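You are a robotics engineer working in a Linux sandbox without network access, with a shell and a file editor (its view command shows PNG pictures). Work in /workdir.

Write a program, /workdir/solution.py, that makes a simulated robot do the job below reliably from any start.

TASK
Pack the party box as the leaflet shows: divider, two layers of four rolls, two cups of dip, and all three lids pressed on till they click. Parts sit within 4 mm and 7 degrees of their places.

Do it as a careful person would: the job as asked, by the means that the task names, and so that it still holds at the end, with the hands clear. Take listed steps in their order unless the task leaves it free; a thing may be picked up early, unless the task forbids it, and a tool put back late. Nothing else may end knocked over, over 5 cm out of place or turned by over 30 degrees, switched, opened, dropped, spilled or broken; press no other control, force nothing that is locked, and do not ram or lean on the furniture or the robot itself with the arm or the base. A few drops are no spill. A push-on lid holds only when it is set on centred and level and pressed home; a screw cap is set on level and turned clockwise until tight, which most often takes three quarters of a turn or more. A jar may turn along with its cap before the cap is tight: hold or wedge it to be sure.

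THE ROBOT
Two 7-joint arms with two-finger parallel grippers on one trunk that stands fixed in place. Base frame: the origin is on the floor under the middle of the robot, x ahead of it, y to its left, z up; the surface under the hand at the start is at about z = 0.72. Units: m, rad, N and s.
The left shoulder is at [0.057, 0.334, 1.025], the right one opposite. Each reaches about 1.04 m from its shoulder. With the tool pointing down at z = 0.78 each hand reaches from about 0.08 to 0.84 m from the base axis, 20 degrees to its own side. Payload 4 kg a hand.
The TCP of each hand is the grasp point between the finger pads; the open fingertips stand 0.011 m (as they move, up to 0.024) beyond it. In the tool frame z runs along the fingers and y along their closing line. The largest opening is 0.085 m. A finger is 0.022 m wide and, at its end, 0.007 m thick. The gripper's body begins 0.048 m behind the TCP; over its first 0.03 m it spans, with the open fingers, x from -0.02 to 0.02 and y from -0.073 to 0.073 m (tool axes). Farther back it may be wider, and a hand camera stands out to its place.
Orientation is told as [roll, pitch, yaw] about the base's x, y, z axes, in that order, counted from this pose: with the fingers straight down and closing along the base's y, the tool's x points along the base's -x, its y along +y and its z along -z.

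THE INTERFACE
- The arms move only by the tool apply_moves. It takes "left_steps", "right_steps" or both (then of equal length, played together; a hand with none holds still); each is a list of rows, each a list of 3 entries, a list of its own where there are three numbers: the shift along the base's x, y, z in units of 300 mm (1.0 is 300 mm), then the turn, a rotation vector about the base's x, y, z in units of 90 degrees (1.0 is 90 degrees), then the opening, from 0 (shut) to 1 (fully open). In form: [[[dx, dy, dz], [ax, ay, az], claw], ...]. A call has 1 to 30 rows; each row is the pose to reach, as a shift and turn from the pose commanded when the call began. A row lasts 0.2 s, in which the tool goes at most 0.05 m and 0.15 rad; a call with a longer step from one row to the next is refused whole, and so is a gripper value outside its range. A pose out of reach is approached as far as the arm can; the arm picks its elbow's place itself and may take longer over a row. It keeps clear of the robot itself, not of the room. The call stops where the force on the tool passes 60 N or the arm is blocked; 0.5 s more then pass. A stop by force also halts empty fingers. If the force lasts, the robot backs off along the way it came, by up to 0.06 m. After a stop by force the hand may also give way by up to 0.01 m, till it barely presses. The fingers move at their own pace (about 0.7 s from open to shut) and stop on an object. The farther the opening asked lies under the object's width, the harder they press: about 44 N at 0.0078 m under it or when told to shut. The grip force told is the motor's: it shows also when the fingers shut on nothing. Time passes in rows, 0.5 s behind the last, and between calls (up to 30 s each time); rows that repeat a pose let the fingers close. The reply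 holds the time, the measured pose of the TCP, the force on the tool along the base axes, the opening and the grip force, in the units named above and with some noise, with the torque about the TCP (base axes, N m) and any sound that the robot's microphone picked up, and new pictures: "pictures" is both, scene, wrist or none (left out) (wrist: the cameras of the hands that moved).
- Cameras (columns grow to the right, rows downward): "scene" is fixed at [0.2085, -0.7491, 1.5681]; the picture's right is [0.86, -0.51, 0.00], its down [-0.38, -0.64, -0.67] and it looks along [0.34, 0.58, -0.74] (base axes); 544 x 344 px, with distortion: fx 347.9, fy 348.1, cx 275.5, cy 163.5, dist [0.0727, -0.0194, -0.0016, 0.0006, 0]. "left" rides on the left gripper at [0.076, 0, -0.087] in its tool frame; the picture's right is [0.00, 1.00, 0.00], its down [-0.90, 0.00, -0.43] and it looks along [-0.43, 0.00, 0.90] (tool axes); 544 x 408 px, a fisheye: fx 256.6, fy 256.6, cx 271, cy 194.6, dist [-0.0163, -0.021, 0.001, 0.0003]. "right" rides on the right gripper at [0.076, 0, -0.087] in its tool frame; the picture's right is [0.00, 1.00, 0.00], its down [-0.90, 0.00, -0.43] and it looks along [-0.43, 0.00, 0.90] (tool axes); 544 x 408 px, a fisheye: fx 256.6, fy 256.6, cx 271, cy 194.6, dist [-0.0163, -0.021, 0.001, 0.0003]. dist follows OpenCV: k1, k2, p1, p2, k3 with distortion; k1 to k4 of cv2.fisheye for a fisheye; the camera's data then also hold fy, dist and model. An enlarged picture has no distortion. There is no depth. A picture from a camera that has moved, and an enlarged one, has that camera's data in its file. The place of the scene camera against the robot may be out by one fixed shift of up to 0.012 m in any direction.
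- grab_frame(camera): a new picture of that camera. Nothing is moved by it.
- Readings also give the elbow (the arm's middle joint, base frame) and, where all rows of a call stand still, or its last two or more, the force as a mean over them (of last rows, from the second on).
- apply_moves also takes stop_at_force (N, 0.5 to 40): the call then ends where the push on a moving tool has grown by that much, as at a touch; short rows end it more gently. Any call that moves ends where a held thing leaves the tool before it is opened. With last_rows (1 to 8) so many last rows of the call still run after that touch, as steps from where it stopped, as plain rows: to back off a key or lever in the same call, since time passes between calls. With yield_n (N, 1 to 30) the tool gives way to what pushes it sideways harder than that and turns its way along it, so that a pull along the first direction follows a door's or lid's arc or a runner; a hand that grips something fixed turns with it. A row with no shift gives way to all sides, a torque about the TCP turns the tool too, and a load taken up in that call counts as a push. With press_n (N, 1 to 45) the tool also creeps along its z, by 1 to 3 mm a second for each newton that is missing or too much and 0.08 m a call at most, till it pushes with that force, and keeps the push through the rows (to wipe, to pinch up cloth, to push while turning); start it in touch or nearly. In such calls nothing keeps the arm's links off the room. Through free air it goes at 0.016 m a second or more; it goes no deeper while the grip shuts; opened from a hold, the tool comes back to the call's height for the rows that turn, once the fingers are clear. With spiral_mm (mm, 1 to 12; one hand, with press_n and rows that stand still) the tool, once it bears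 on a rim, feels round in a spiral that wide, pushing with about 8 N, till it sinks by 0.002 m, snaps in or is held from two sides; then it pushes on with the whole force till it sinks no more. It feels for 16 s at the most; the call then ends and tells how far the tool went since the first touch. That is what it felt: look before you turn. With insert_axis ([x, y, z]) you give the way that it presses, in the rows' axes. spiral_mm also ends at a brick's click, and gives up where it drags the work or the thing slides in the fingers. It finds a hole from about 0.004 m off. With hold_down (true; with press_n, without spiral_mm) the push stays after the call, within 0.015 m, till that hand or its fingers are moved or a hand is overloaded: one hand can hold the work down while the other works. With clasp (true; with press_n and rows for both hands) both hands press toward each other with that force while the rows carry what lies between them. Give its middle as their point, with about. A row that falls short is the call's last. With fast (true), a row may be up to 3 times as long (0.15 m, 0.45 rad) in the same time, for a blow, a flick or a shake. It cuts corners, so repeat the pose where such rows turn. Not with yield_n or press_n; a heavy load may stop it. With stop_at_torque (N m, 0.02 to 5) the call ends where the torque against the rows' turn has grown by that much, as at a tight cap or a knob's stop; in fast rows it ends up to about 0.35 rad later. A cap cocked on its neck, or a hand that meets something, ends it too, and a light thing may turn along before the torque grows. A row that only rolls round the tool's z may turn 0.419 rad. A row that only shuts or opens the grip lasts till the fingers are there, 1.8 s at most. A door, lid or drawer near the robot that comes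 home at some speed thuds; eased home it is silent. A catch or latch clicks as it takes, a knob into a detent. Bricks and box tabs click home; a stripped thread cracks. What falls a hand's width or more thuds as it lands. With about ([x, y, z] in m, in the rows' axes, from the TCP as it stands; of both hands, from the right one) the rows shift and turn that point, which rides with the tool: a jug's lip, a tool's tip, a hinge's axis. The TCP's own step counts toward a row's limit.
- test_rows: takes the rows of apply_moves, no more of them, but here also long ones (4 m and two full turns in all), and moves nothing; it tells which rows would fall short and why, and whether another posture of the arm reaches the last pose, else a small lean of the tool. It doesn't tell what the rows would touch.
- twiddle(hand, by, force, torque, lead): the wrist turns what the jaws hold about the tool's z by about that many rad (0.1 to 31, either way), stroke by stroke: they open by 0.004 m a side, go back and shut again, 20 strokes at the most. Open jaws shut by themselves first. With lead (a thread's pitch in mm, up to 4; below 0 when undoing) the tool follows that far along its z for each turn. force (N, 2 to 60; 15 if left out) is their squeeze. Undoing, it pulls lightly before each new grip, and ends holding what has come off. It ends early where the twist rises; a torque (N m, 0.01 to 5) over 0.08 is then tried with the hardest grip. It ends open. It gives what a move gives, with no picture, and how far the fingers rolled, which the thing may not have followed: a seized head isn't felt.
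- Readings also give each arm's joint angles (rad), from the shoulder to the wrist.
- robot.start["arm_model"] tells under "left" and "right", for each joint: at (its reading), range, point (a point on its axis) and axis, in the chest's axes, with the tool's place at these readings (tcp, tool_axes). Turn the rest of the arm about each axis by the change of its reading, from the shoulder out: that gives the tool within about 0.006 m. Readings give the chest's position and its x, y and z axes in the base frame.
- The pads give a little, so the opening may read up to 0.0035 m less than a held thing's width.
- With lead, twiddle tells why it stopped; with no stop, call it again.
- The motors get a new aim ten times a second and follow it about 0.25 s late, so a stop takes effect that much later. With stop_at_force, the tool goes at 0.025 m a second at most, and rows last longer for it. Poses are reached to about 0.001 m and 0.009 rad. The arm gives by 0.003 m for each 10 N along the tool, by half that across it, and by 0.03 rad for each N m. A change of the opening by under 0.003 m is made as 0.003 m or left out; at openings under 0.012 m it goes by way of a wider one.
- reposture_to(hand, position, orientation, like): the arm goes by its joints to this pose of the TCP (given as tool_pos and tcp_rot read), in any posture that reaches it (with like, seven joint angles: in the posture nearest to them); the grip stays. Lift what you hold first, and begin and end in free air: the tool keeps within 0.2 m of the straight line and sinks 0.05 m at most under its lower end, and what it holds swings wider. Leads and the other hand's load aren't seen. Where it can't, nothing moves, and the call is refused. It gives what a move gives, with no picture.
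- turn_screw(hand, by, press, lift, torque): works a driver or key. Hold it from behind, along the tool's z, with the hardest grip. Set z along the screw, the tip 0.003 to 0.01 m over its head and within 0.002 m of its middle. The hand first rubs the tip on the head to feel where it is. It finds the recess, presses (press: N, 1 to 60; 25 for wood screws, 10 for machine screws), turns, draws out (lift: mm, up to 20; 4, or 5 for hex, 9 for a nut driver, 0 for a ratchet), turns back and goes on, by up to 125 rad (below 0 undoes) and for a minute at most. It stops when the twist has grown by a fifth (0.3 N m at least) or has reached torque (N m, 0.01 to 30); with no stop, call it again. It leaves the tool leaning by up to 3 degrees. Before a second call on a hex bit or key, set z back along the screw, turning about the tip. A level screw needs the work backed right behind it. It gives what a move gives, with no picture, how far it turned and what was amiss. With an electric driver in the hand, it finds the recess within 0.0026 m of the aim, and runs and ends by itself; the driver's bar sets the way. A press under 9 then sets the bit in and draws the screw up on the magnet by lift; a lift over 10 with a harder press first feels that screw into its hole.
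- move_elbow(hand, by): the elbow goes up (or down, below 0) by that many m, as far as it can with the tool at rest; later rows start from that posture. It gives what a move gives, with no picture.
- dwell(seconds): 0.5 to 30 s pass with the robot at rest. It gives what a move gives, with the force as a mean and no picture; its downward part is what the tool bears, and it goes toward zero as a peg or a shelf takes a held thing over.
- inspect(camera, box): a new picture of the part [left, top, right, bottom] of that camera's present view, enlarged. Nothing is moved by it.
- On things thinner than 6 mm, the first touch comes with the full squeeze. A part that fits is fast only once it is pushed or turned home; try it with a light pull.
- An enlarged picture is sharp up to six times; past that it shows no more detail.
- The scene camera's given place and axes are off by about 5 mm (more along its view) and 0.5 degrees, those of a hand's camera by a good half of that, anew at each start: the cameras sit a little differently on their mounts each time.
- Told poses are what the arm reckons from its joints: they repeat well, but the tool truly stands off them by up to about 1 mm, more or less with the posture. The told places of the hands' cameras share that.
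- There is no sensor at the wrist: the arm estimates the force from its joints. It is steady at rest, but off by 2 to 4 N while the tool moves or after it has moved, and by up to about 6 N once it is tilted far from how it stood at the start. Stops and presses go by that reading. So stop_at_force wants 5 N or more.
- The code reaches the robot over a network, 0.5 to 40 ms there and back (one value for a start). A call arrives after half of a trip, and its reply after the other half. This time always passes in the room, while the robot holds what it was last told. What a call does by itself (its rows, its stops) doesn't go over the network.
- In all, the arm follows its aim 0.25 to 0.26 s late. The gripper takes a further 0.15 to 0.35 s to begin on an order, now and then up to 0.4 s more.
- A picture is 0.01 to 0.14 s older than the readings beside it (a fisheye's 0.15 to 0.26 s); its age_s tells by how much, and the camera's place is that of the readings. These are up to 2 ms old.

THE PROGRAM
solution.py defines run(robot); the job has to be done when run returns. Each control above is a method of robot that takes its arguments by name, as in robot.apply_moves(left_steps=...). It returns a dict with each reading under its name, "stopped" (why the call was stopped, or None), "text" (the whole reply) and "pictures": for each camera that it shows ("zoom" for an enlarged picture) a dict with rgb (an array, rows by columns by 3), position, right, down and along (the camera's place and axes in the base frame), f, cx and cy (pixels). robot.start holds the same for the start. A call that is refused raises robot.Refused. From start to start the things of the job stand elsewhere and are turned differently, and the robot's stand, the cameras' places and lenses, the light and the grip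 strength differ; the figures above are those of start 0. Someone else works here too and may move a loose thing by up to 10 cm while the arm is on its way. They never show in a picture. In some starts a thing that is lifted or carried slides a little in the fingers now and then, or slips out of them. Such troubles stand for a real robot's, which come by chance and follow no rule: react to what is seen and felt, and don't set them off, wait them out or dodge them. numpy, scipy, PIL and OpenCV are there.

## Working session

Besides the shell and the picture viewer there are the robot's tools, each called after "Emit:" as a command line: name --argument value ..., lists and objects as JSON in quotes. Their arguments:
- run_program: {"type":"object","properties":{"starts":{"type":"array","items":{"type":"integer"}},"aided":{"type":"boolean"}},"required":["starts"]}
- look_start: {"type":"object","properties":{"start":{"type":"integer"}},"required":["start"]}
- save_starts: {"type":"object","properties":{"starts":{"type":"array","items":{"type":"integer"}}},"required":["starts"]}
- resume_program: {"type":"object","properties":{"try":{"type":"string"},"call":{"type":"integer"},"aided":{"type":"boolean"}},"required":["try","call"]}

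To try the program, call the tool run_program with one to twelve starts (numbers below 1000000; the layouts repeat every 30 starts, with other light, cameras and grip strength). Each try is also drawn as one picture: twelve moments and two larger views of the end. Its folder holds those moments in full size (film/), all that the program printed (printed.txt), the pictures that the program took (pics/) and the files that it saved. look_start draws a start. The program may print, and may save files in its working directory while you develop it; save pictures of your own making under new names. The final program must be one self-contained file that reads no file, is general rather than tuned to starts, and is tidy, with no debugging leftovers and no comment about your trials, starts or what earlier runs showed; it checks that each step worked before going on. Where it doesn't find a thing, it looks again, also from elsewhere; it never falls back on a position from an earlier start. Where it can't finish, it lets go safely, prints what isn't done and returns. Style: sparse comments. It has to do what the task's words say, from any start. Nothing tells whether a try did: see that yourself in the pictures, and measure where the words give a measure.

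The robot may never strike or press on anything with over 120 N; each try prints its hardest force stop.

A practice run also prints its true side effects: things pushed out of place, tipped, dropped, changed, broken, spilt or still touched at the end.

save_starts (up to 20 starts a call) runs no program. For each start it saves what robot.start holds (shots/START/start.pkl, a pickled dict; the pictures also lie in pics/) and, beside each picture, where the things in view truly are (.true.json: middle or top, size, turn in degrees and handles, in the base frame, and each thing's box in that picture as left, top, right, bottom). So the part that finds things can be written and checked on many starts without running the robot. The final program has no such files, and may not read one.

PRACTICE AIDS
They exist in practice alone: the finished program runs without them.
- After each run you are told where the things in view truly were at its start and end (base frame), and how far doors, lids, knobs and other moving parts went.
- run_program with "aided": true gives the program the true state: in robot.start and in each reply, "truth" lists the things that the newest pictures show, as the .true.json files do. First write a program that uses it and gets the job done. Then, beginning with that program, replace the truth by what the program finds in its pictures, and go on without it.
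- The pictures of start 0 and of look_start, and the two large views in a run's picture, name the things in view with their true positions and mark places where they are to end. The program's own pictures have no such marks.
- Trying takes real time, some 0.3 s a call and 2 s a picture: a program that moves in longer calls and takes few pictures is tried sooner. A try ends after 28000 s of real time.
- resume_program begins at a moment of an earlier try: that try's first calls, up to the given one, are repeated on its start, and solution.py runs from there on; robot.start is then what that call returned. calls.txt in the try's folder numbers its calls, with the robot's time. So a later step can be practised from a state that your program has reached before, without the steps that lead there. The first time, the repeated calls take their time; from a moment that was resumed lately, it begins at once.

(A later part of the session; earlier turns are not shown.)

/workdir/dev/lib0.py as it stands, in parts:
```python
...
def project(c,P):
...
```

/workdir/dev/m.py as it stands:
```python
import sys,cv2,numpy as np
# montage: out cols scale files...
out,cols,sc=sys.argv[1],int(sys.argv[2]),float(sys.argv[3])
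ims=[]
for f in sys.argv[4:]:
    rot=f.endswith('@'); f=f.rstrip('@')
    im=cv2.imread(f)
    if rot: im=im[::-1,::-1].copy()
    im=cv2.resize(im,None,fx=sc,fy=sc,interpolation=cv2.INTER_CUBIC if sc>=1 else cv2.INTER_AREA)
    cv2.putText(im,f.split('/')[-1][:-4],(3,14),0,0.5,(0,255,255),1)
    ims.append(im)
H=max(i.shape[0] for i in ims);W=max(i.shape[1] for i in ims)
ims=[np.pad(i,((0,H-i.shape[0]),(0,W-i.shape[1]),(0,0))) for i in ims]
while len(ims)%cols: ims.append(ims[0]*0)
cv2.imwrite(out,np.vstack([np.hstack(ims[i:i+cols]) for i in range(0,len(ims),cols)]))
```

View /tmp/a.png

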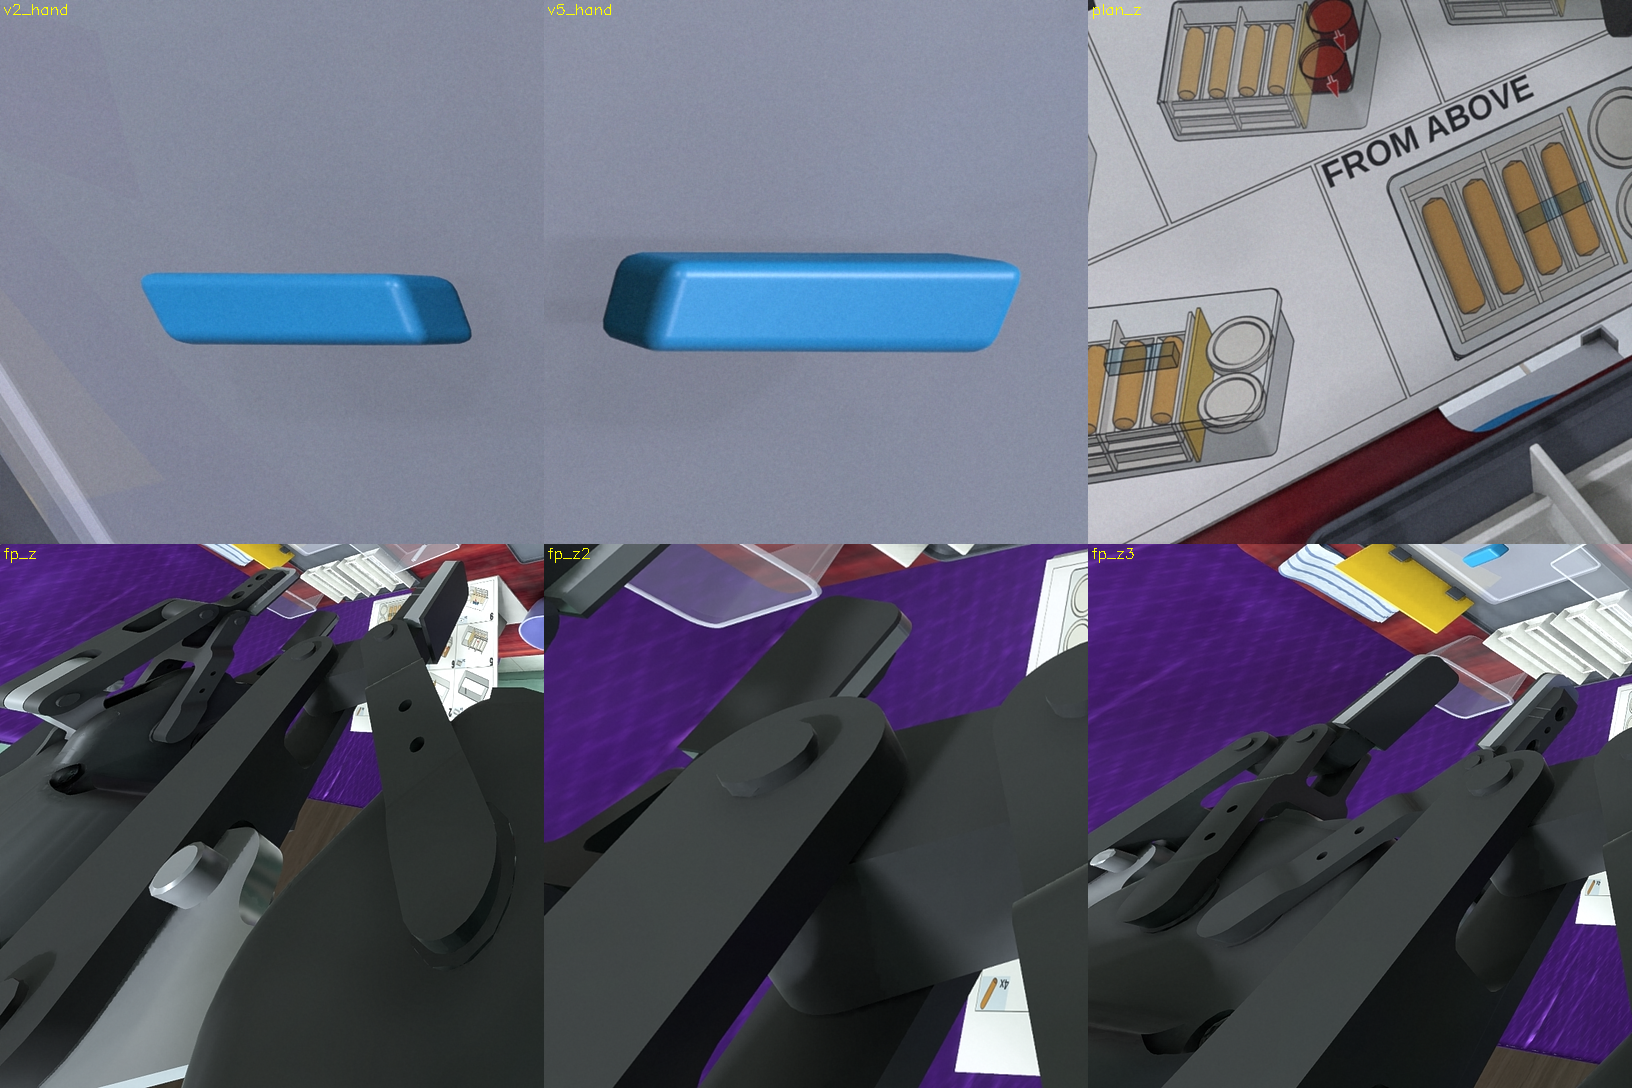

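```bash
cd /workdir; cat > dev/lib1.py <<'E'
import numpy as np, cv2, pickle
from scipy.spatial.transform import Rotation as Rot
from scipy.optimize import least_squares
def rot(yaw=0,pitch=0,roll=0):
    return Rot.from_euler('xy',[roll,pitch],degrees=True)*Rot.from_euler('z',yaw,degrees=True)
def tip(w): return 0.011+np.sqrt(0.0575**2-(0.037-(0.0853-w)/2)**2)-0.044
DOWN=Rot.from_euler('y',np.pi)
class Arm:
    def __init__(s,robot,h):
        s.r=robot; s.h=h; s.last=robot.start; s.w=0.085; s.m=robot.start['arm_model'][h]; s.chest=np.array(robot.start['chest position'])
    @property
    def p(s): return np.array(s.last[s.h+'_tool_pos'])
    @property
    def R(s): return Rot.from_euler('xyz',s.last[s.h+'_tcp_rot'])
    @property
    def q(s): return np.array(s.last[s.h+'_joint angles'])
    @property
    def F(s): return np.array(s.last.get(s.h+'_mean force',s.last[s.h+'_wrist_force']))
    def info(s,t=''):
        L=s.last;h=s.h
        ex=[l for l in L['text'].split('\n') if not l.startswith(('left_','right_','chest','clock','left j','right j','stops so','truth'))]
        print(t,L['clock'],np.round(s.p*1e3,1),np.round(np.degrees(L[h+'_tcp_rot']),1),'F',s.F,'w',L[h+'_gripper_width'],L[h+'_gripper_force'],ex)
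    def fk(s,q):
        p=np.array(s.m['tcp']); R=Rot.from_matrix(np.array(s.m['tool_axes']).T)
        for i in range(6,-1,-1):
            D=Rot.from_rotvec(np.array(s.m['axis'][i])*(q[i]-s.m['at'][i])); o=np.array(s.m['point'][i]); p=o+D.apply(p-o); R=D*R
        return p+s.chest,R*DOWN.inv()
    def ik(s,p,R):
        def f(q):
            a,b=s.fk(q); return np.r_[a-p,0.3*(b*R.inv()).as_rotvec(),0.002*q[2]]
        r=least_squares(f,[0,0.6,0,1.4,0,1.1,0]); return r.x,np.linalg.norm(r.fun[:6])
    def posture(s,p,R):
        q,e=s.ik(np.array(p),R)
        s.last=s.r.reposture_to(hand=s.h,position=list(map(float,p)),orientation=R.as_euler('xyz').tolist(),like=q.tolist()); return q
    def rows(s,rows,**kw):
        s.last=s.r.apply_moves(**{s.h+'_steps':[[(np.array(d)/0.3).tolist(),(np.array(v)/(np.pi/2)).tolist(),float(min(1,max(0,w/0.0853)))] for d,v,w in rows]},**kw); return s.last
    def go(s,p=None,R=None,w=None,step=0.04,hold=0,**kw):
        if w is not None: s.w=w
        p=s.p if p is None else np.array(p,float); R=s.R if R is None else R
        while True:
            d=p-s.p; rv=(R*s.R.inv()).as_rotvec()
            n=int(max(1,np.ceil(np.linalg.norm(d)/step),np.ceil(np.linalg.norm(rv)/0.14))); m=min(n,30-hold)
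            rows=[(d*(i+1)/n,rv*(i+1)/n,s.w) for i in range(m)]
            s.rows(rows+[rows[-1]]*(hold if m==n else 0),**kw)
            if s.last['stopped'] or m==n: break
        if s.last['stopped'] and 'stop_at_force' not in kw: print('STOPPED',s.last['stopped'])
        return s.last
    def by(s,d,**kw): return s.go(s.p+d,**kw)
    def grip(s,w,n=1):
        s.w=w; return s.rows([(np.zeros(3),np.zeros(3),w)]*n)
    def save(s,name,pic):
        cv2.imwrite(name+'.png',pic['rgb'][:,:,::-1]); pickle.dump((pic,{k:v for k,v in s.last.items() if k!='pictures'}),open(name+'.pkl','wb'))
    def snap(s,name,cam=None):
        o=s.r.grab_frame(camera=cam or s.h); s.pic=o['pictures'][cam or s.h]; s.truth=o.get('truth'); s.save(name,s.pic); return s.pic
    def look(s,P,size,name):
        c=s.pic; u,v=project(c,P)[0]; half=max(8,0.5*size/np.linalg.norm(np.array(P)-c['position'])*c['f'])
        o=s.r.inspect(camera=s.h,box=[int(a) for a in [max(0,u-half),max(0,v-half),min(543,u+half),min(407,v+half)]]); s.save(name,o['pictures']['zoom']); return o['pictures']['zoom']
E
sed -n '/^def project/,/^    return np.stack/p' dev/lib0.py >> dev/lib1.py
cat dev/lib1.py > solution.py; cat >> solution.py <<'E'

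def run(robot):
    L,R=Arm(robot,'left'),Arm(robot,'right')
    for a,p in((L,[0.47,0.25,1.05]),(R,[0.47,-0.25,1.05])):
        try:
            q=a.posture(p,rot(180)); print(np.round(q,2),a.q); a.info('post')
        except robot.Refused as e: print('refused',e); return
    if abs(robot.start['left_tool_pos'][0]-0.4781)>0.001: return
    a=R; y=-0.05
    a.go([0.30,y,0.85],rot(90),w=0.02)
    for yaw in (90,135,180):
      a.go([0.30,y,0.80],rot(yaw),w=0.02)
      for d in ((5,12,17,20,24,28,33,40,48,56) if yaw<180 else (5,24,33,40,48,56)):
        a.go([0.325,y,0.72+tip(0.02)-d*1e-3],rot(yaw),hold=2); F0=a.F
        a.by([0.06,0,0],step=0.002,stop_at_force=6); st=a.last['stopped']; a.grip(0.02,3)
        print(yaw,d,np.round(a.p*1e3,1),np.round(a.F-F0,1),bool(st))
        a.by([-0.01,0,0])
    a.by([-0.02,0,0.15])
E
```

```text
(no output)
```

Emit:
run_program --starts '[0,17,2]'

```text
start 0: the program ran to its end; ended at 206 s after 111 calls; force stops 0; side effects: none; picture: runs/007_start0/film.png
truly, at the start (base frame, m): party box middle [0.577, -0.145, 0.751], turned -84.0 degrees; divider middle [0.505, -0.537, 0.751], turned -90.0 degrees; fluted liner middle [0.668, -0.345, 0.737], turned -90.0 degrees; fried party roll middle [0.667, 0.275, 0.734], turned 0.0 degrees; fried party roll middle [0.667, 0.22, 0.734], turned 0.0 degrees; fried party roll middle [0.667, 0.165, 0.734], turned 0.0 degrees; fried party roll middle [0.667, 0.11, 0.734], turned 0.0 degrees; fluted liner middle [0.668, -0.495, 0.737], turned -90.0 degrees; fried party roll middle [0.56, 0.275, 0.734], turned 0.0 degrees; fried party roll middle [0.56, 0.22, 0.734], turned 0.0 degrees; fried party roll middle [0.56, 0.165, 0.734], turned 0.0 degrees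; fried party roll middle [0.56, 0.11, 0.734], turned 0.0 degrees; dip cup middle [0.468, 0.269, 0.742], turned -90.0 degrees; dip cup middle [0.468, 0.196, 0.742], turned -90.0 degrees; cup lid middle [0.468, 0.123, 0.728], turned -90.0 degrees; cup lid middle [0.468, 0.05, 0.728], turned -90.0 degrees
truly, at the end (base frame, m): party box middle [0.577, -0.145, 0.751], turned -84.0 degrees; divider middle [0.505, -0.537, 0.751], turned -90.0 degrees; fluted liner middle [0.668, -0.345, 0.737], turned -90.0 degrees; fried party roll middle [0.667, 0.275, 0.734], turned 0.0 degrees; fried party roll middle [0.667, 0.22, 0.734], turned 0.0 degrees; fried party roll middle [0.667, 0.165, 0.734], turned 0.0 degrees; fried party roll middle [0.667, 0.11, 0.734], turned 0.0 degrees; fluted liner middle [0.668, -0.495, 0.737], turned -90.0 degrees; fried party roll middle [0.56, 0.275, 0.734], turned 0.0 degrees; fried party roll middle [0.56, 0.22, 0.734], turned 0.0 degrees; fried party roll middle [0.56, 0.165, 0.734], turned 0.0 degrees; fried party roll middle [0.56, 0.11, 0.734], turned 0.0 degrees; dip cup middle [0.468, 0.269, 0.742], turned -90.0 degrees; dip cup middle [0.468, 0.196, 0.742], turned -90.0 degrees; cup lid middle [0.468, 0.123, 0.728], turned -90.0 degrees; cup lid middle [0.468, 0.05, 0.728], turned -90.0 degrees
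[ 0.19  0.27 -0.    1.53  0.    1.34 -0.19] [ 0.155  0.271 -0.044  1.527  0.012  1.344 -0.199]
post 7.8 [ 470.   250.6 1049.8] [-1.000e-01 -1.000e-01  1.799e+02] F [ 0.1 -0.6 -1.6] w 0.0853 0.1 []
[ 0.19  0.27  0.    1.53  0.    1.34 -0.19] [ 0.192  0.269  0.005  1.529 -0.003  1.346 -0.183]
post 16.1 [ 469.8 -249.8 1050.3] [-1.000e-01 -1.000e-01 -1.799e+02] F [-1.   2.4 -1. ] w 0.0853 0.0 []
90 5 [366.3 -50.1 738.8] [-4.  -1.6 -1.8] True
90 12 [352.1 -49.8 733. ] [-2.1 -0.5  1.6] True
90 17 [351.7 -49.9 727.4] [-2.3  1.7  0.9] True
90 20 [351.3 -49.5 724.9] [-1.8  0.1  1.6] True
90 24 [351.4 -50.6 720.1] [-2.3  0.8  0.3] True
90 28 [351.2 -50.1 716.2] [0.8 0.9 2.1] True
90 33 [350.7 -49.6 710.8] [-4.2  1.8  0.6] True
90 40 [349.9 -50.  705.7] [-1.6  0.7  2.9] True
90 48 [333.9 -49.4 696.8] [-1.1 -0.1  0.5] True
90 56 [329.7 -50.3 688.9] [0.1 0.1 2. ] True
135 5 [355.5 -50.1 739.1] [-3.6 -1.8  1.2] True
135 12 [353.7 -50.4 732.1] [-0.8 -1.   0.4] True
135 17 [353.6 -50.2 726.7] [-2.9  0.3 -0.4] True
135 20 [353.6 -49.8 724.5] [-1.  -1.6  0.5] True
135 24 [353.4 -49.6 720.1] [-1.3  1.1  0.4] True
135 28 [353.1 -50.5 716.2] [-1.7  0.3  0.7] True
135 33 [353.2 -49.5 711.3] [-0.8 -0.1 -0.4] True
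135 40 [352.1 -50.3 705.2] [-1.7 -0.7  1.7] True
135 48 [337.7 -50.1 696.7] [-0.5 -0.6 -0.8] True
135 56 [334.6 -49.5 688.5] [ 0.9 -1.1  0.3] True
180 5 [363.9 -50.1 738.6] [-0.2  0.8  1.6] True
180 24 [363.6 -50.5 720.6] [ 0.3 -1.2 -1.4] True
180 33 [363.9 -50.  710.9] [-0.  -0.6  1.3] True
180 40 [362.8 -50.  704.8] [-1.4  0.1  0.5] True
180 48 [361.4 -50.1 696.1] [ 1.4 -0.3  0.5] True
180 56 [361.3 -49.4 688.4] [-0.7 -1.2 -0.3] True

start 17: the program ran to its end; ended at 16 s after 2 calls; force stops 0; side effects: none; picture: runs/007_start17/film.png
truly, at the start (base frame, m): party box middle [0.47, -0.144, 0.751], turned -87.0 degrees; divider middle [0.407, -0.536, 0.751], turned -90.0 degrees; fluted liner middle [0.57, -0.344, 0.737], turned -90.0 degrees; fried party roll middle [0.567, 0.275, 0.734], turned 0.0 degrees; fried party roll middle [0.567, 0.22, 0.734], turned 0.0 degrees; fried party roll middle [0.567, 0.165, 0.734], turned 0.0 degrees; fried party roll middle [0.567, 0.11, 0.734], turned 0.0 degrees; fluted liner middle [0.57, -0.494, 0.737], turned -90.0 degrees; fried party roll middle [0.46, 0.275, 0.734], turned 0.0 degrees; fried party roll middle [0.46, 0.22, 0.734], turned 0.0 degrees; fried party roll middle [0.46, 0.165, 0.734], turned 0.0 degrees; fried party roll middle [0.46, 0.11, 0.734], turned 0.0 degrees; dip cup middle [0.368, 0.269, 0.742], turned -90.0 degrees; dip cup middle [0.368, 0.196, 0.742], turned -90.0 degrees; cup lid middle [0.368, 0.123, 0.728], turned -90.0 degrees; cup lid middle [0.368, 0.05, 0.728], turned -90.0 degrees
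truly, at the end (base frame, m): party box middle [0.47, -0.144, 0.751], turned -87.0 degrees; divider middle [0.407, -0.536, 0.751], turned -90.0 degrees; fluted liner middle [0.57, -0.344, 0.737], turned -90.0 degrees; fried party roll middle [0.567, 0.275, 0.734], turned 0.0 degrees; fried party roll middle [0.567, 0.22, 0.734], turned 0.0 degrees; fried party roll middle [0.567, 0.165, 0.734], turned 0.0 degrees; fried party roll middle [0.567, 0.11, 0.734], turned 0.0 degrees; fluted liner middle [0.57, -0.494, 0.737], turned -90.0 degrees; fried party roll middle [0.46, 0.275, 0.734], turned 0.0 degrees; fried party roll middle [0.46, 0.22, 0.734], turned 0.0 degrees; fried party roll middle [0.46, 0.165, 0.734], turned 0.0 degrees; fried party roll middle [0.46, 0.11, 0.734], turned 0.0 degrees; dip cup middle [0.368, 0.269, 0.742], turned -90.0 degrees; dip cup middle [0.368, 0.196, 0.742], turned -90.0 degrees; cup lid middle [0.368, 0.123, 0.728], turned -90.0 degrees; cup lid middle [0.368, 0.05, 0.728], turned -90.0 degrees
[ 0.19  0.27  0.    1.53 -0.    1.34 -0.19] [ 0.213  0.267  0.031  1.532 -0.007  1.34  -0.178]
post 8.0 [ 470.2  250.5 1050.3] [0.000e+00 1.000e-01 1.799e+02] F [-1.2 -1.   0.7] w 0.0851 0.2 []
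[ 0.19  0.27 -0.    1.53  0.    1.34 -0.19] [ 0.209  0.267  0.03   1.532 -0.009  1.342 -0.176]
post 16.3 [ 469.9 -250.3 1050.1] [-1.000e-01  0.000e+00 -1.799e+02] F [ 0.4 -0.6  1. ] w 0.0851 0.1 []

start 2: the program ran to its end; ended at 16 s after 2 calls; force stops 0; side effects: none; picture: runs/007_start2/film.png
truly, at the start (base frame, m): party box middle [0.435, -0.13, 0.751], turned -90.0 degrees; divider middle [0.355, -0.537, 0.751], turned -90.0 degrees; fluted liner middle [0.518, -0.345, 0.737], turned -90.0 degrees; fried party roll middle [0.519, 0.276, 0.734], turned -1.0 degrees; fried party roll middle [0.518, 0.221, 0.734], turned -1.0 degrees; fried party roll middle [0.517, 0.166, 0.734], turned -1.0 degrees; fried party roll middle [0.515, 0.111, 0.734], turned -1.0 degrees; fluted liner middle [0.518, -0.495, 0.737], turned -90.0 degrees; fried party roll middle [0.412, 0.279, 0.734], turned -1.0 degrees; fried party roll middle [0.411, 0.224, 0.734], turned -1.0 degrees; fried party roll middle [0.41, 0.169, 0.734], turned -1.0 degrees; fried party roll middle [0.408, 0.114, 0.734], turned -1.0 degrees; dip cup middle [0.32, 0.275, 0.742], turned -91.0 degrees; dip cup middle [0.318, 0.202, 0.742], turned -91.0 degrees; cup lid middle [0.317, 0.129, 0.728], turned -91.0 degrees; cup lid middle [0.315, 0.056, 0.728], turned -91.0 degrees
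truly, at the end (base frame, m): party box middle [0.435, -0.13, 0.751], turned -90.0 degrees; divider middle [0.355, -0.537, 0.751], turned -90.0 degrees; fluted liner middle [0.518, -0.345, 0.737], turned -90.0 degrees; fried party roll middle [0.519, 0.276, 0.734], turned -1.0 degrees; fried party roll middle [0.518, 0.221, 0.734], turned -1.0 degrees; fried party roll middle [0.517, 0.166, 0.734], turned -1.0 degrees; fried party roll middle [0.515, 0.111, 0.734], turned -1.0 degrees; fluted liner middle [0.518, -0.495, 0.737], turned -90.0 degrees; fried party roll middle [0.412, 0.279, 0.734], turned -1.0 degrees; fried party roll middle [0.411, 0.224, 0.734], turned -1.0 degrees; fried party roll middle [0.41, 0.169, 0.734], turned -1.0 degrees; fried party roll middle [0.408, 0.114, 0.734], turned -1.0 degrees; dip cup middle [0.32, 0.275, 0.742], turned -91.0 degrees; dip cup middle [0.318, 0.202, 0.742], turned -91.0 degrees; cup lid middle [0.317, 0.129, 0.728], turned -91.0 degrees; cup lid middle [0.315, 0.056, 0.728], turned -91.0 degrees
[ 0.19  0.27 -0.    1.53  0.    1.34 -0.19] [ 0.216  0.269  0.033  1.531 -0.009  1.346 -0.183]
post 7.3 [ 469.4  249.9 1049.9] [-1.000e-01 -1.000e-01 -1.799e+02] F [-0.4  0.1  0.9] w 0.0852 0.1 []
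[ 0.19  0.27 -0.    1.53  0.    1.34 -0.19] [ 0.208  0.264  0.024  1.534 -0.007  1.34  -0.183]
post 15.6 [ 469.8 -250.2 1050.7] [  0.    0.2 180. ] F [1.6 1.1 0.6] w 0.0852 0.1 []
```

```bash
cd /workdir; cat dev/lib1.py > solution.py; cat >> solution.py <<'E'

def run(robot):
    L,R=Arm(robot,'left'),Arm(robot,'right')
    for a,p in((L,[0.47,0.25,1.05]),(R,[0.47,-0.25,1.05])): a.posture(p,rot(180))
    R.go([0.5,-0.05,1.05],rot(90),w=0.02)
    L.posture([0.5,0.07,1.05],rot(-90,0,-40)); L.grip(0.085,5)
    L.snap('fp'); L.look([0.5,-0.05,1.06],0.10,'fp1')
    R.go(w=0.056,hold=5); L.look([0.5,-0.05,1.06],0.12,'fp2')
    R.go(R=rot(180),hold=5); L.look([0.5,-0.02,1.06],0.08,'fp3')
    R.go([0.47,-0.35,1.0],rot(180)); L.posture([0.5,0.2,0.95],rot(180))
    a=L; k=0
    for (x,y),w in zip([(x,y) for x in(0.56,0.667) for y in(0.11,0.165,0.22,0.275)],[0.0215,0.0205,0.0195,0.0185,0.017,0.015,0.012,0]):
        a.go([x,y,0.80],rot(180),w=0.04); a.go([x,y,0.734-0.003+tip(0.021)],rot(180),hold=1); a.grip(w,2); a.info(f'roll {w}')
        a.by([0,0,0.02],hold=2); a.info('  lifted'); a.snap(f'r{k}'); print('   ',[(t['centre'],t['tilt']) for t in a.truth if 'roll' in t['name'] and np.hypot(t['centre'][0]-x,t['centre'][1]-y)<0.02])
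        a.look([x,y,0.755],0.1,f'r{k}z')
        a.by([0,0,-0.0195],hold=1); a.grip(0.04); a.by([0,0,0.05]); k+=1
    for (x,y,z),w in zip([(0.468,0.269,0.754),(0.468,0.196,0.754),(0.468,0.123,0.7285),(0.468,0.05,0.7285)],[0.049,0.040,0.054,0.045]):
        a.go([x,y,0.82],rot(90),w=0.07); a.go([x,y,z+tip(0.053)],rot(90),hold=1); a.grip(w,2); a.info(f'cup {w}')
        a.by([0,0,0.02],hold=2); a.info('  lifted'); a.snap(f'r{k}'); print('   ',[(t['centre'],t['tilt']) for t in a.truth if 'cup' in t['name'] and np.hypot(t['centre'][0]-x,t['centre'][1]-y)<0.02])
        a.look([x,y,z+0.02],0.1,f'r{k}z')
        a.by([0,0,-0.0195],hold=1); a.grip(0.07); a.by([0,0,0.05]); k+=1
    a.go([0.60,0.19,0.86],rot(180),w=0.085,hold=4); a.snap('end'); a.look([0.61,0.19,0.73],0.22,'endz')
E
```

```text
(no output)
```

Emit:
run_program --starts '[0]' --aided true

```text
start 0: the program ran to its end; ended at 143 s after 124 calls; force stops 0; side effects: pb roll0 broken; pb roll3 broken; picture: runs/008_start0/film.png
truly, at the start (base frame, m): party box middle [0.577, -0.145, 0.751], turned -84.0 degrees; divider middle [0.505, -0.537, 0.751], turned -90.0 degrees; fluted liner middle [0.668, -0.345, 0.737], turned -90.0 degrees; fried party roll middle [0.667, 0.275, 0.734], turned 0.0 degrees; fried party roll middle [0.667, 0.22, 0.734], turned 0.0 degrees; fried party roll middle [0.667, 0.165, 0.734], turned 0.0 degrees; fried party roll middle [0.667, 0.11, 0.734], turned 0.0 degrees; fluted liner middle [0.668, -0.495, 0.737], turned -90.0 degrees; fried party roll middle [0.56, 0.275, 0.734], turned 0.0 degrees; fried party roll middle [0.56, 0.22, 0.734], turned 0.0 degrees; fried party roll middle [0.56, 0.165, 0.734], turned 0.0 degrees; fried party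 roll middle [0.56, 0.11, 0.734], turned 0.0 degrees; dip cup middle [0.468, 0.269, 0.742], turned -90.0 degrees; dip cup middle [0.468, 0.196, 0.742], turned -90.0 degrees; cup lid middle [0.468, 0.123, 0.728], turned -90.0 degrees; cup lid middle [0.468, 0.05, 0.728], turned -90.0 degrees
truly, at the end (base frame, m): party box middle [0.577, -0.145, 0.751], turned -84.0 degrees; divider middle [0.505, -0.537, 0.751], turned -90.0 degrees; fluted liner middle [0.668, -0.345, 0.737], turned -90.0 degrees; fried party roll middle [0.667, 0.275, 0.734], turned 0.0 degrees; fried party roll middle [0.667, 0.22, 0.734], turned 0.0 degrees; fried party roll middle [0.667, 0.165, 0.734], turned 0.0 degrees; fried party roll middle [0.667, 0.12, 0.73], turned 0.0 degrees; fluted liner middle [0.668, -0.495, 0.737], turned -90.0 degrees; fried party roll middle [0.56, 0.274, 0.734], turned 0.0 degrees; fried party roll middle [0.56, 0.219, 0.734], turned 0.0 degrees; fried party roll middle [0.56, 0.165, 0.734], turned -1.0 degrees; fried party roll middle [0.56, 0.11, 0.734], turned 0.0 degrees; dip cup middle [0.469, 0.269, 0.742], turned -90.0 degrees; dip cup middle [0.468, 0.196, 0.742], turned -90.0 degrees; cup lid middle [0.468, 0.122, 0.728], turned -90.0 degrees; cup lid middle [0.468, 0.05, 0.728], turned -90.0 degrees
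[559.8 219.6 775.4] [   0.3    0.  -179.9] F [-0.44 -1.48  0.28] w 0.02 0.2 []
    [([0.56, 0.219, 0.754], 1)]
roll 0.0185 65.2 [560.3 275.  755. ] [-4.000e-01 -1.000e-01 -1.799e+02] F [0.29 0.75 1.09] w 0.0187 1.8 []
  lifted 66.3 [560.4 275.  775.4] [-4.000e-01 -1.000e-01 -1.799e+02] F [-0.54  0.8  -1.18] w 0.0187 1.8 []
    [([0.56, 0.274, 0.754], 0)]
roll 0.017 74.5 [666.  110.6 756.1] [   0.3    0.2 -179.8] F [-1.39  0.39 -0.25] w 0.0173 0.0 ['stopped in row 2 (left hand): the held thing left the tool; the commanded pose is now the measured one']
  lifted 75.6 [665.8 110.5 776. ] [   0.3    0.2 -179.8] F [-1.36  0.18 -1.45] w 0.0173 0.1 []
    [([0.667, 0.12, 0.73], 75)]
roll 0.015 83.1 [667.5 165.4 755.6] [1.000e-01 1.000e-01 1.796e+02] F [-2.35 -0.08 -1.53] w 0.0168 5.9 []
  lifted 84.2 [666.8 165.5 775.3] [1.000e-01 1.000e-01 1.796e+02] F [-1.66  0.72 -1.23] w 0.0165 6.2 []
    [([0.667, 0.165, 0.754], 1)]
roll 0.012 92.5 [667.1 221.6 756.6] [-1.000e-01 -4.000e-01 -1.799e+02] F [-0.83 -1.19 -0.4 ] w 0.0145 7.9 []
STOPPED stopped in row 3 (left hand): the held thing left the tool; the commanded pose is now the measured one
  lifted 93.7 [666.8 221.3 776.6] [-1.000e-01 -4.000e-01 -1.799e+02] F [ 0.   -0.39 -1.31] w 0.012 0.1 ['stopped in row 3 (left hand): the held thing left the tool; the commanded pose is now the measured one']
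    [([0.666, 0.221, 0.734], 3)]
roll 0 101.3 [666.8 275.5 754.8] [ 0.000e+00  1.000e-01 -1.799e+02] F [-0.82  0.46 -0.13] w 0.0075 43.6 []
  lifted 102.5 [667.1 275.4 775.3] [ 0.000e+00  1.000e-01 -1.799e+02] F [-1.45 -1.47  0.44] w 0.0075 43.9 []
    [([0.667, 0.275, 0.754], 0)]
cup 0.049 110.9 [468.  268.7 775.2] [ 0.5  0.1 89.9] F [-1.53  0.33 -2.09] w 0.0505 3.9 []
  lifted 112.0 [467.9 268.8 795. ] [ 0.2  0.1 89.9] F [-0.45 -0.76 -0.41] w 0.0505 3.8 []
    [([0.468, 0.269, 0.762], 0)]
cup 0.04 119.2 [467.5 195.2 775.6] [-0.3 -0.1 89.9] F [-1.57  0.3   1.28] w 0.0467 27.9 []
  lifted 120.3 [467.1 195.6 795. ] [-0.3 -0.1 89.9] F [-1.23 -0.47 -1.55] w 0.0465 27.1 []
    [([0.468, 0.196, 0.761], 0)]
cup 0.054 126.9 [467.8 123.8 750.2] [-0.2  0.5 90. ] F [-0.39  0.67  0.24] w 0.0565 16.3 []
  lifted 128.1 [467.5 123.4 769.5] [ 0.1  0.3 89.9] F [-1.87  1.4   0.13] w 0.0565 16.5 []
    [([0.468, 0.123, 0.748], 0)]
cup 0.045 134.8 [467.9  51.  749.4] [-0.1 -0.1 90. ] F [ 0.39  1.11 -1.56] w 0.0565 42.2 []
  lifted 136.0 [467.3  50.5 769.3] [-0.1 -0.1 90. ] F [-0.2  -1.31 -3.52] w 0.0565 41.7 []
    [([0.467, 0.05, 0.749], 0)]
```

```bash
cd /workdir/runs/008_start0; head -12 printed.txt; python3 ../../dev/m.py /tmp/a.png 3 1 fp1.png fp2.png fp3.png r3z.png r4z.png r7z.png r9z.png r10z.png endz.png
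```

```text
roll 0.0215 42.1 [559.1 110.  755.3] [ -0.2   0.4 179.8] F [-2.18 -0.02 -0.8 ] w 0.0215 0.0 []
  lifted 43.2 [559.1 109.8 776.1] [ -0.2   0.4 179.8] F [-0.86  0.2  -0.74] w 0.0215 0.0 []
    [([0.56, 0.11, 0.734], 0)]
roll 0.0205 49.6 [560.1 165.4 754.7] [  0.   -0.3 179.7] F [-0.46  1.46 -0.36] w 0.0208 0.1 []
  lifted 50.8 [560.  165.4 775.3] [  0.   -0.2 179.7] F [-0.91 -0.75  0.25] w 0.0208 0.6 []
    [([0.56, 0.164, 0.754], 0)]
roll 0.0195 57.6 [559.9 219.8 755.2] [   0.3    0.  -179.9] F [-1.26 -1.41 -0.72] w 0.02 0.5 []
  lifted 58.8 [559.8 219.6 775.4] [   0.3    0.  -179.9] F [-0.44 -1.48  0.28] w 0.02 0.2 []
    [([0.56, 0.219, 0.754], 1)]
roll 0.0185 65.2 [560.3 275.  755. ] [-4.000e-01 -1.000e-01 -1.799e+02] F [0.29 0.75 1.09] w 0.0187 1.8 []
  lifted 66.3 [560.4 275.  775.4] [-4.000e-01 -1.000e-01 -1.799e+02] F [-0.54  0.8  -1.18] w 0.0187 1.8 []
    [([0.56, 0.274, 0.754], 0)]
```

View /tmp/a.png

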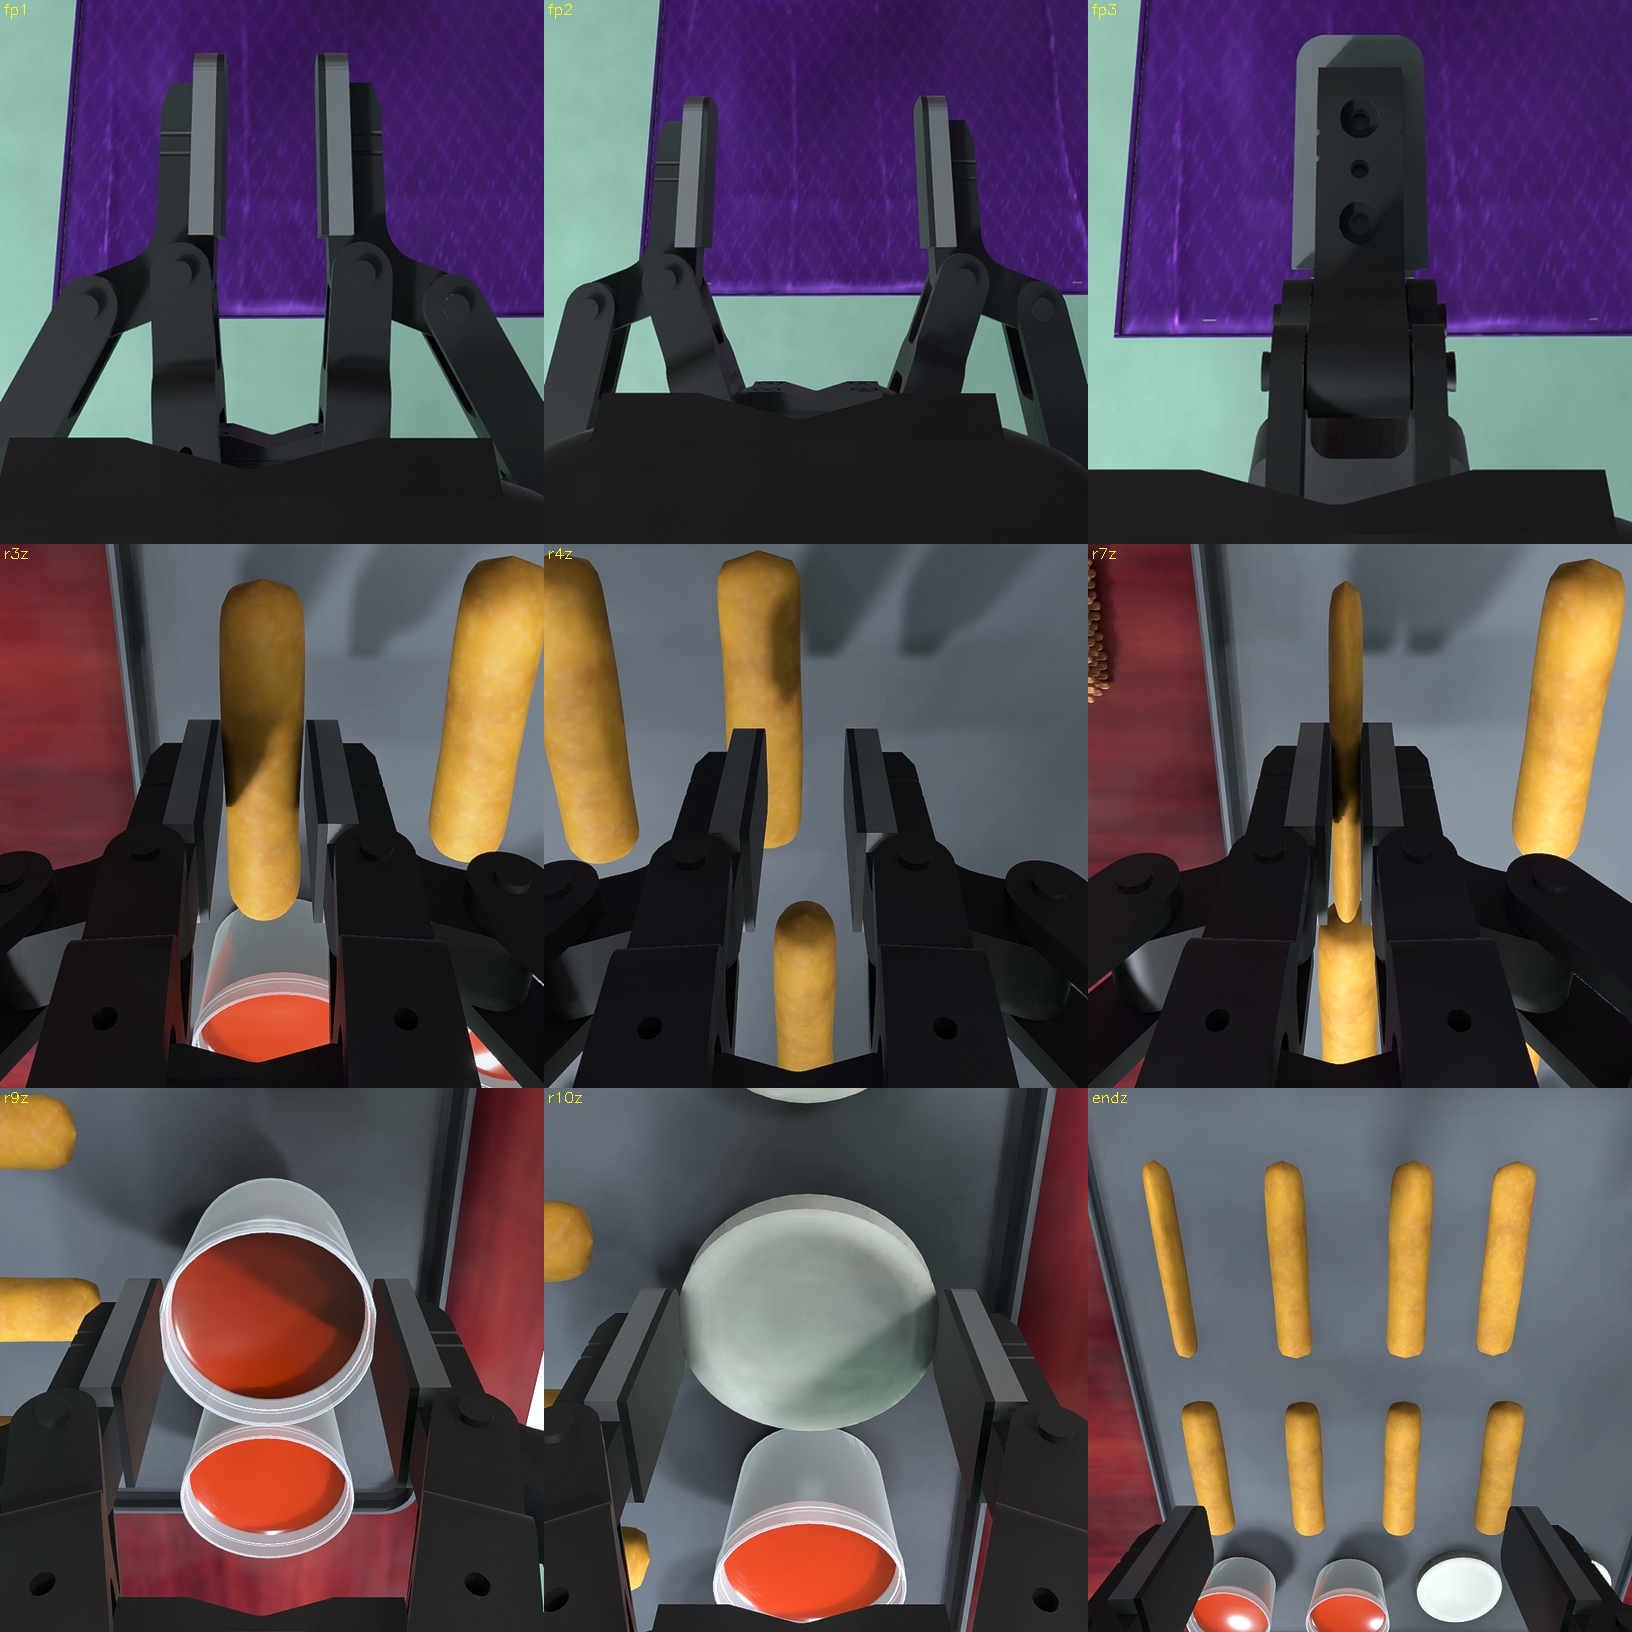

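```bash
cd /workdir; awk '$2>64 && $2<77' runs/008_start0/calls.txt; cat dev/lib1.py > solution.py; cat >> solution.py <<'E'

def run(robot):
    a=Arm(robot,'left'); a.w=0.04
    def tr(n):
        a.snap(n); a.look([0.667,0.11,0.735],0.1,n+'z'); a.info(n); print('   ',[(t['centre'],t['tilt']) for t in a.truth if 'roll' in t['name'] and np.hypot(t['centre'][0]-.667,t['centre'][1]-.11)<0.03])
    tr('a')
    for w in (0.03,0.024,0.021,0.017):
        a.grip(w,2); tr(f'w{w}')
E
```

```text
43 65.2 s apply_moves
44 66.3 s apply_moves
45 66.3 s grab_frame
46 66.4 s inspect
47 67.3 s apply_moves
48 68.8 s apply_moves
49 69.8 s apply_moves
50 71.3 s apply_moves
51 72.4 s apply_moves
52 74.5 s apply_moves
53 75.6 s apply_moves
54 75.6 s grab_frame
55 75.6 s inspect
56 76.6 s apply_moves
```

Emit:
resume_program --try "008_start0" --call 51 --aided true

```text
start 0: the program ran to its end; ended at 78 s after 14 calls; force stops 0; side effects: pb roll3 is still touched; picture: runs/009_start0/film.png
truly, at the start (base frame, m): party box middle [0.577, -0.145, 0.751], turned -84.0 degrees; divider middle [0.505, -0.537, 0.751], turned -90.0 degrees; fluted liner middle [0.668, -0.345, 0.737], turned -90.0 degrees; fried party roll middle [0.667, 0.275, 0.734], turned 0.0 degrees; fried party roll middle [0.667, 0.22, 0.734], turned 0.0 degrees; fried party roll middle [0.667, 0.165, 0.734], turned 0.0 degrees; fried party roll middle [0.667, 0.11, 0.734], turned 0.0 degrees; fluted liner middle [0.668, -0.495, 0.737], turned -90.0 degrees; fried party roll middle [0.56, 0.275, 0.734], turned 0.0 degrees; fried party roll middle [0.56, 0.22, 0.734], turned 0.0 degrees; fried party roll middle [0.56, 0.165, 0.734], turned 0.0 degrees; fried party roll middle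 [0.56, 0.11, 0.734], turned 0.0 degrees; dip cup middle [0.468, 0.269, 0.742], turned -90.0 degrees; dip cup middle [0.468, 0.196, 0.742], turned -90.0 degrees; cup lid middle [0.468, 0.123, 0.728], turned -90.0 degrees; cup lid middle [0.468, 0.05, 0.728], turned -90.0 degrees
truly, at the end (base frame, m): party box middle [0.577, -0.145, 0.751], turned -84.0 degrees; divider middle [0.505, -0.537, 0.751], turned -90.0 degrees; fluted liner middle [0.668, -0.345, 0.737], turned -90.0 degrees; fried party roll middle [0.667, 0.275, 0.734], turned 0.0 degrees; fried party roll middle [0.667, 0.22, 0.734], turned 0.0 degrees; fried party roll middle [0.667, 0.165, 0.734], turned 0.0 degrees; fried party roll middle [0.667, 0.109, 0.734], turned 0.0 degrees; fluted liner middle [0.668, -0.495, 0.737], turned -90.0 degrees; fried party roll middle [0.56, 0.274, 0.734], turned 0.0 degrees; fried party roll middle [0.56, 0.219, 0.734], turned 0.0 degrees; fried party roll middle [0.56, 0.165, 0.734], turned -1.0 degrees; fried party roll middle [0.56, 0.11, 0.734], turned 0.0 degrees; dip cup middle [0.468, 0.269, 0.742], turned -90.0 degrees; dip cup middle [0.468, 0.196, 0.742], turned -90.0 degrees; cup lid middle [0.468, 0.123, 0.728], turned -90.0 degrees; cup lid middle [0.468, 0.05, 0.728], turned -90.0 degrees
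a 72.4 [666.  110.7 755.7] [   0.3    0.2 -179.8] F [-1.4  0.3 -0.2] w 0.0405 0.1 []
    [([0.667, 0.11, 0.734], 0)]
w0.03 73.8 [665.9 110.6 755.7] [   0.3    0.2 -179.8] F [-1.35  0.28 -0.26] w 0.0305 0.0 []
    [([0.667, 0.11, 0.734], 0)]
w0.024 75.2 [665.9 110.7 755.7] [   0.3    0.2 -179.8] F [-1.33  0.29 -0.25] w 0.0245 0.0 []
    [([0.667, 0.11, 0.734], 0)]
w0.021 76.2 [665.9 110.6 755.7] [   0.3    0.2 -179.8] F [-1.34  0.29 -0.24] w 0.0213 0.0 []
    [([0.667, 0.11, 0.734], 0)]
w0.017 77.4 [665.9 110.6 755.8] [   0.3    0.2 -179.8] F [-1.34  0.31 -0.23] w 0.0173 4.7 []
    [([0.667, 0.109, 0.734], 2)]
```

```bash
cd /workdir; cat dev/lib1.py > solution.py; cat >> solution.py <<'E'

def run(robot):
    L,R=Arm(robot,'left'),Arm(robot,'right')
    R.go([0.45,-0.3,1.05]); L.posture([0.47,0.2,0.95],rot(180)); a=L; Y=rot(180)
    def tr(n,P,pic=True):
        a.snap(n); 
        if pic: a.look(P,0.09,n+'z')
        T=[t for t in a.truth if 'cup' in t['name'] and np.hypot(t['centre'][0]-P[0],t['centre'][1]-P[1])<0.03]
        print(n,[(t['name'],t['centre'],t['tilt'],t['foot_top_z']) for t in T]); return T
    def fine(p,R=Y):
        a.go(p,R,hold=2); a.go(p,R,hold=1)
    Y=rot(90)
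    def pick(x,y,ztip,w):
        a.go([x,y,0.81],Y,w=0.07); fine([x,y,ztip+tip(0.056)],Y); a.grip(0.059); a.grip(w,2); a.go([x,y,0.81],Y)
    C=np.array([0.468,0.196,0.76]); 
    lid=(0.468,0.123,0.7295)
    for off in (0.008,0.004,0.002,0.0):
        pick(*lid,0.054)
        a.go([C[0]+off,C[1],0.80],Y); fine([C[0]+off,C[1],0.7665+tip(0.056)],Y); a.grip(0.06); a.grip(0.07); a.by([0,0,0.03],hold=3)
        T=tr(f'off{off}',C); l=[t for t in T if t['name']=='cup lid'][0]; C[:2]=[t for t in T if t['name']!='cup lid'][0]['centre'][:2]
        lid=(l['centre'][0],l['centre'][1],l['centre'][2]+0.001)
    a.go([C[0],C[1],0.81],Y,w=0.02); a.go([C[0],C[1],l['foot_top_z'][1]+0.002+tip(0.02)],Y,hold=2); a.info('above')
    for i in range(14):
        a.rows([([0,0,-0.001],[0,0,0],0.02)]*3); a.info('press')
        if 'click' in a.last['text'] or abs(a.F[2])>40: break
    a.by([0,0,0.05],w=0.07,hold=3); tr('pressed',C)
    # rim pinch
    C=np.array([0.468,0.269,0.76])
    a.go([C[0]+0.0235,C[1],0.80],Y,w=0.014); fine([C[0]+0.0235,C[1],0.762+tip(0.014)],Y)
    for i in range(5):
        a.rows([([0,0,-0.0015],[0,0,0],0.014)]*3); a.info('rim')
        if a.F[2]>6: break
    tr('rim',C)
    for w in (0.008,0.004,0.001): a.grip(w,2); a.info(f'pinch {w}')
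    a.by([0,0,0.02],hold=3); a.info('lift'); tr('rimlift',C)
    a.by([0,0,-0.02],hold=2); a.grip(0.012); a.by([0,0,0.04],hold=3); tr('rimend',C)
E
```

```text
(no output)
```

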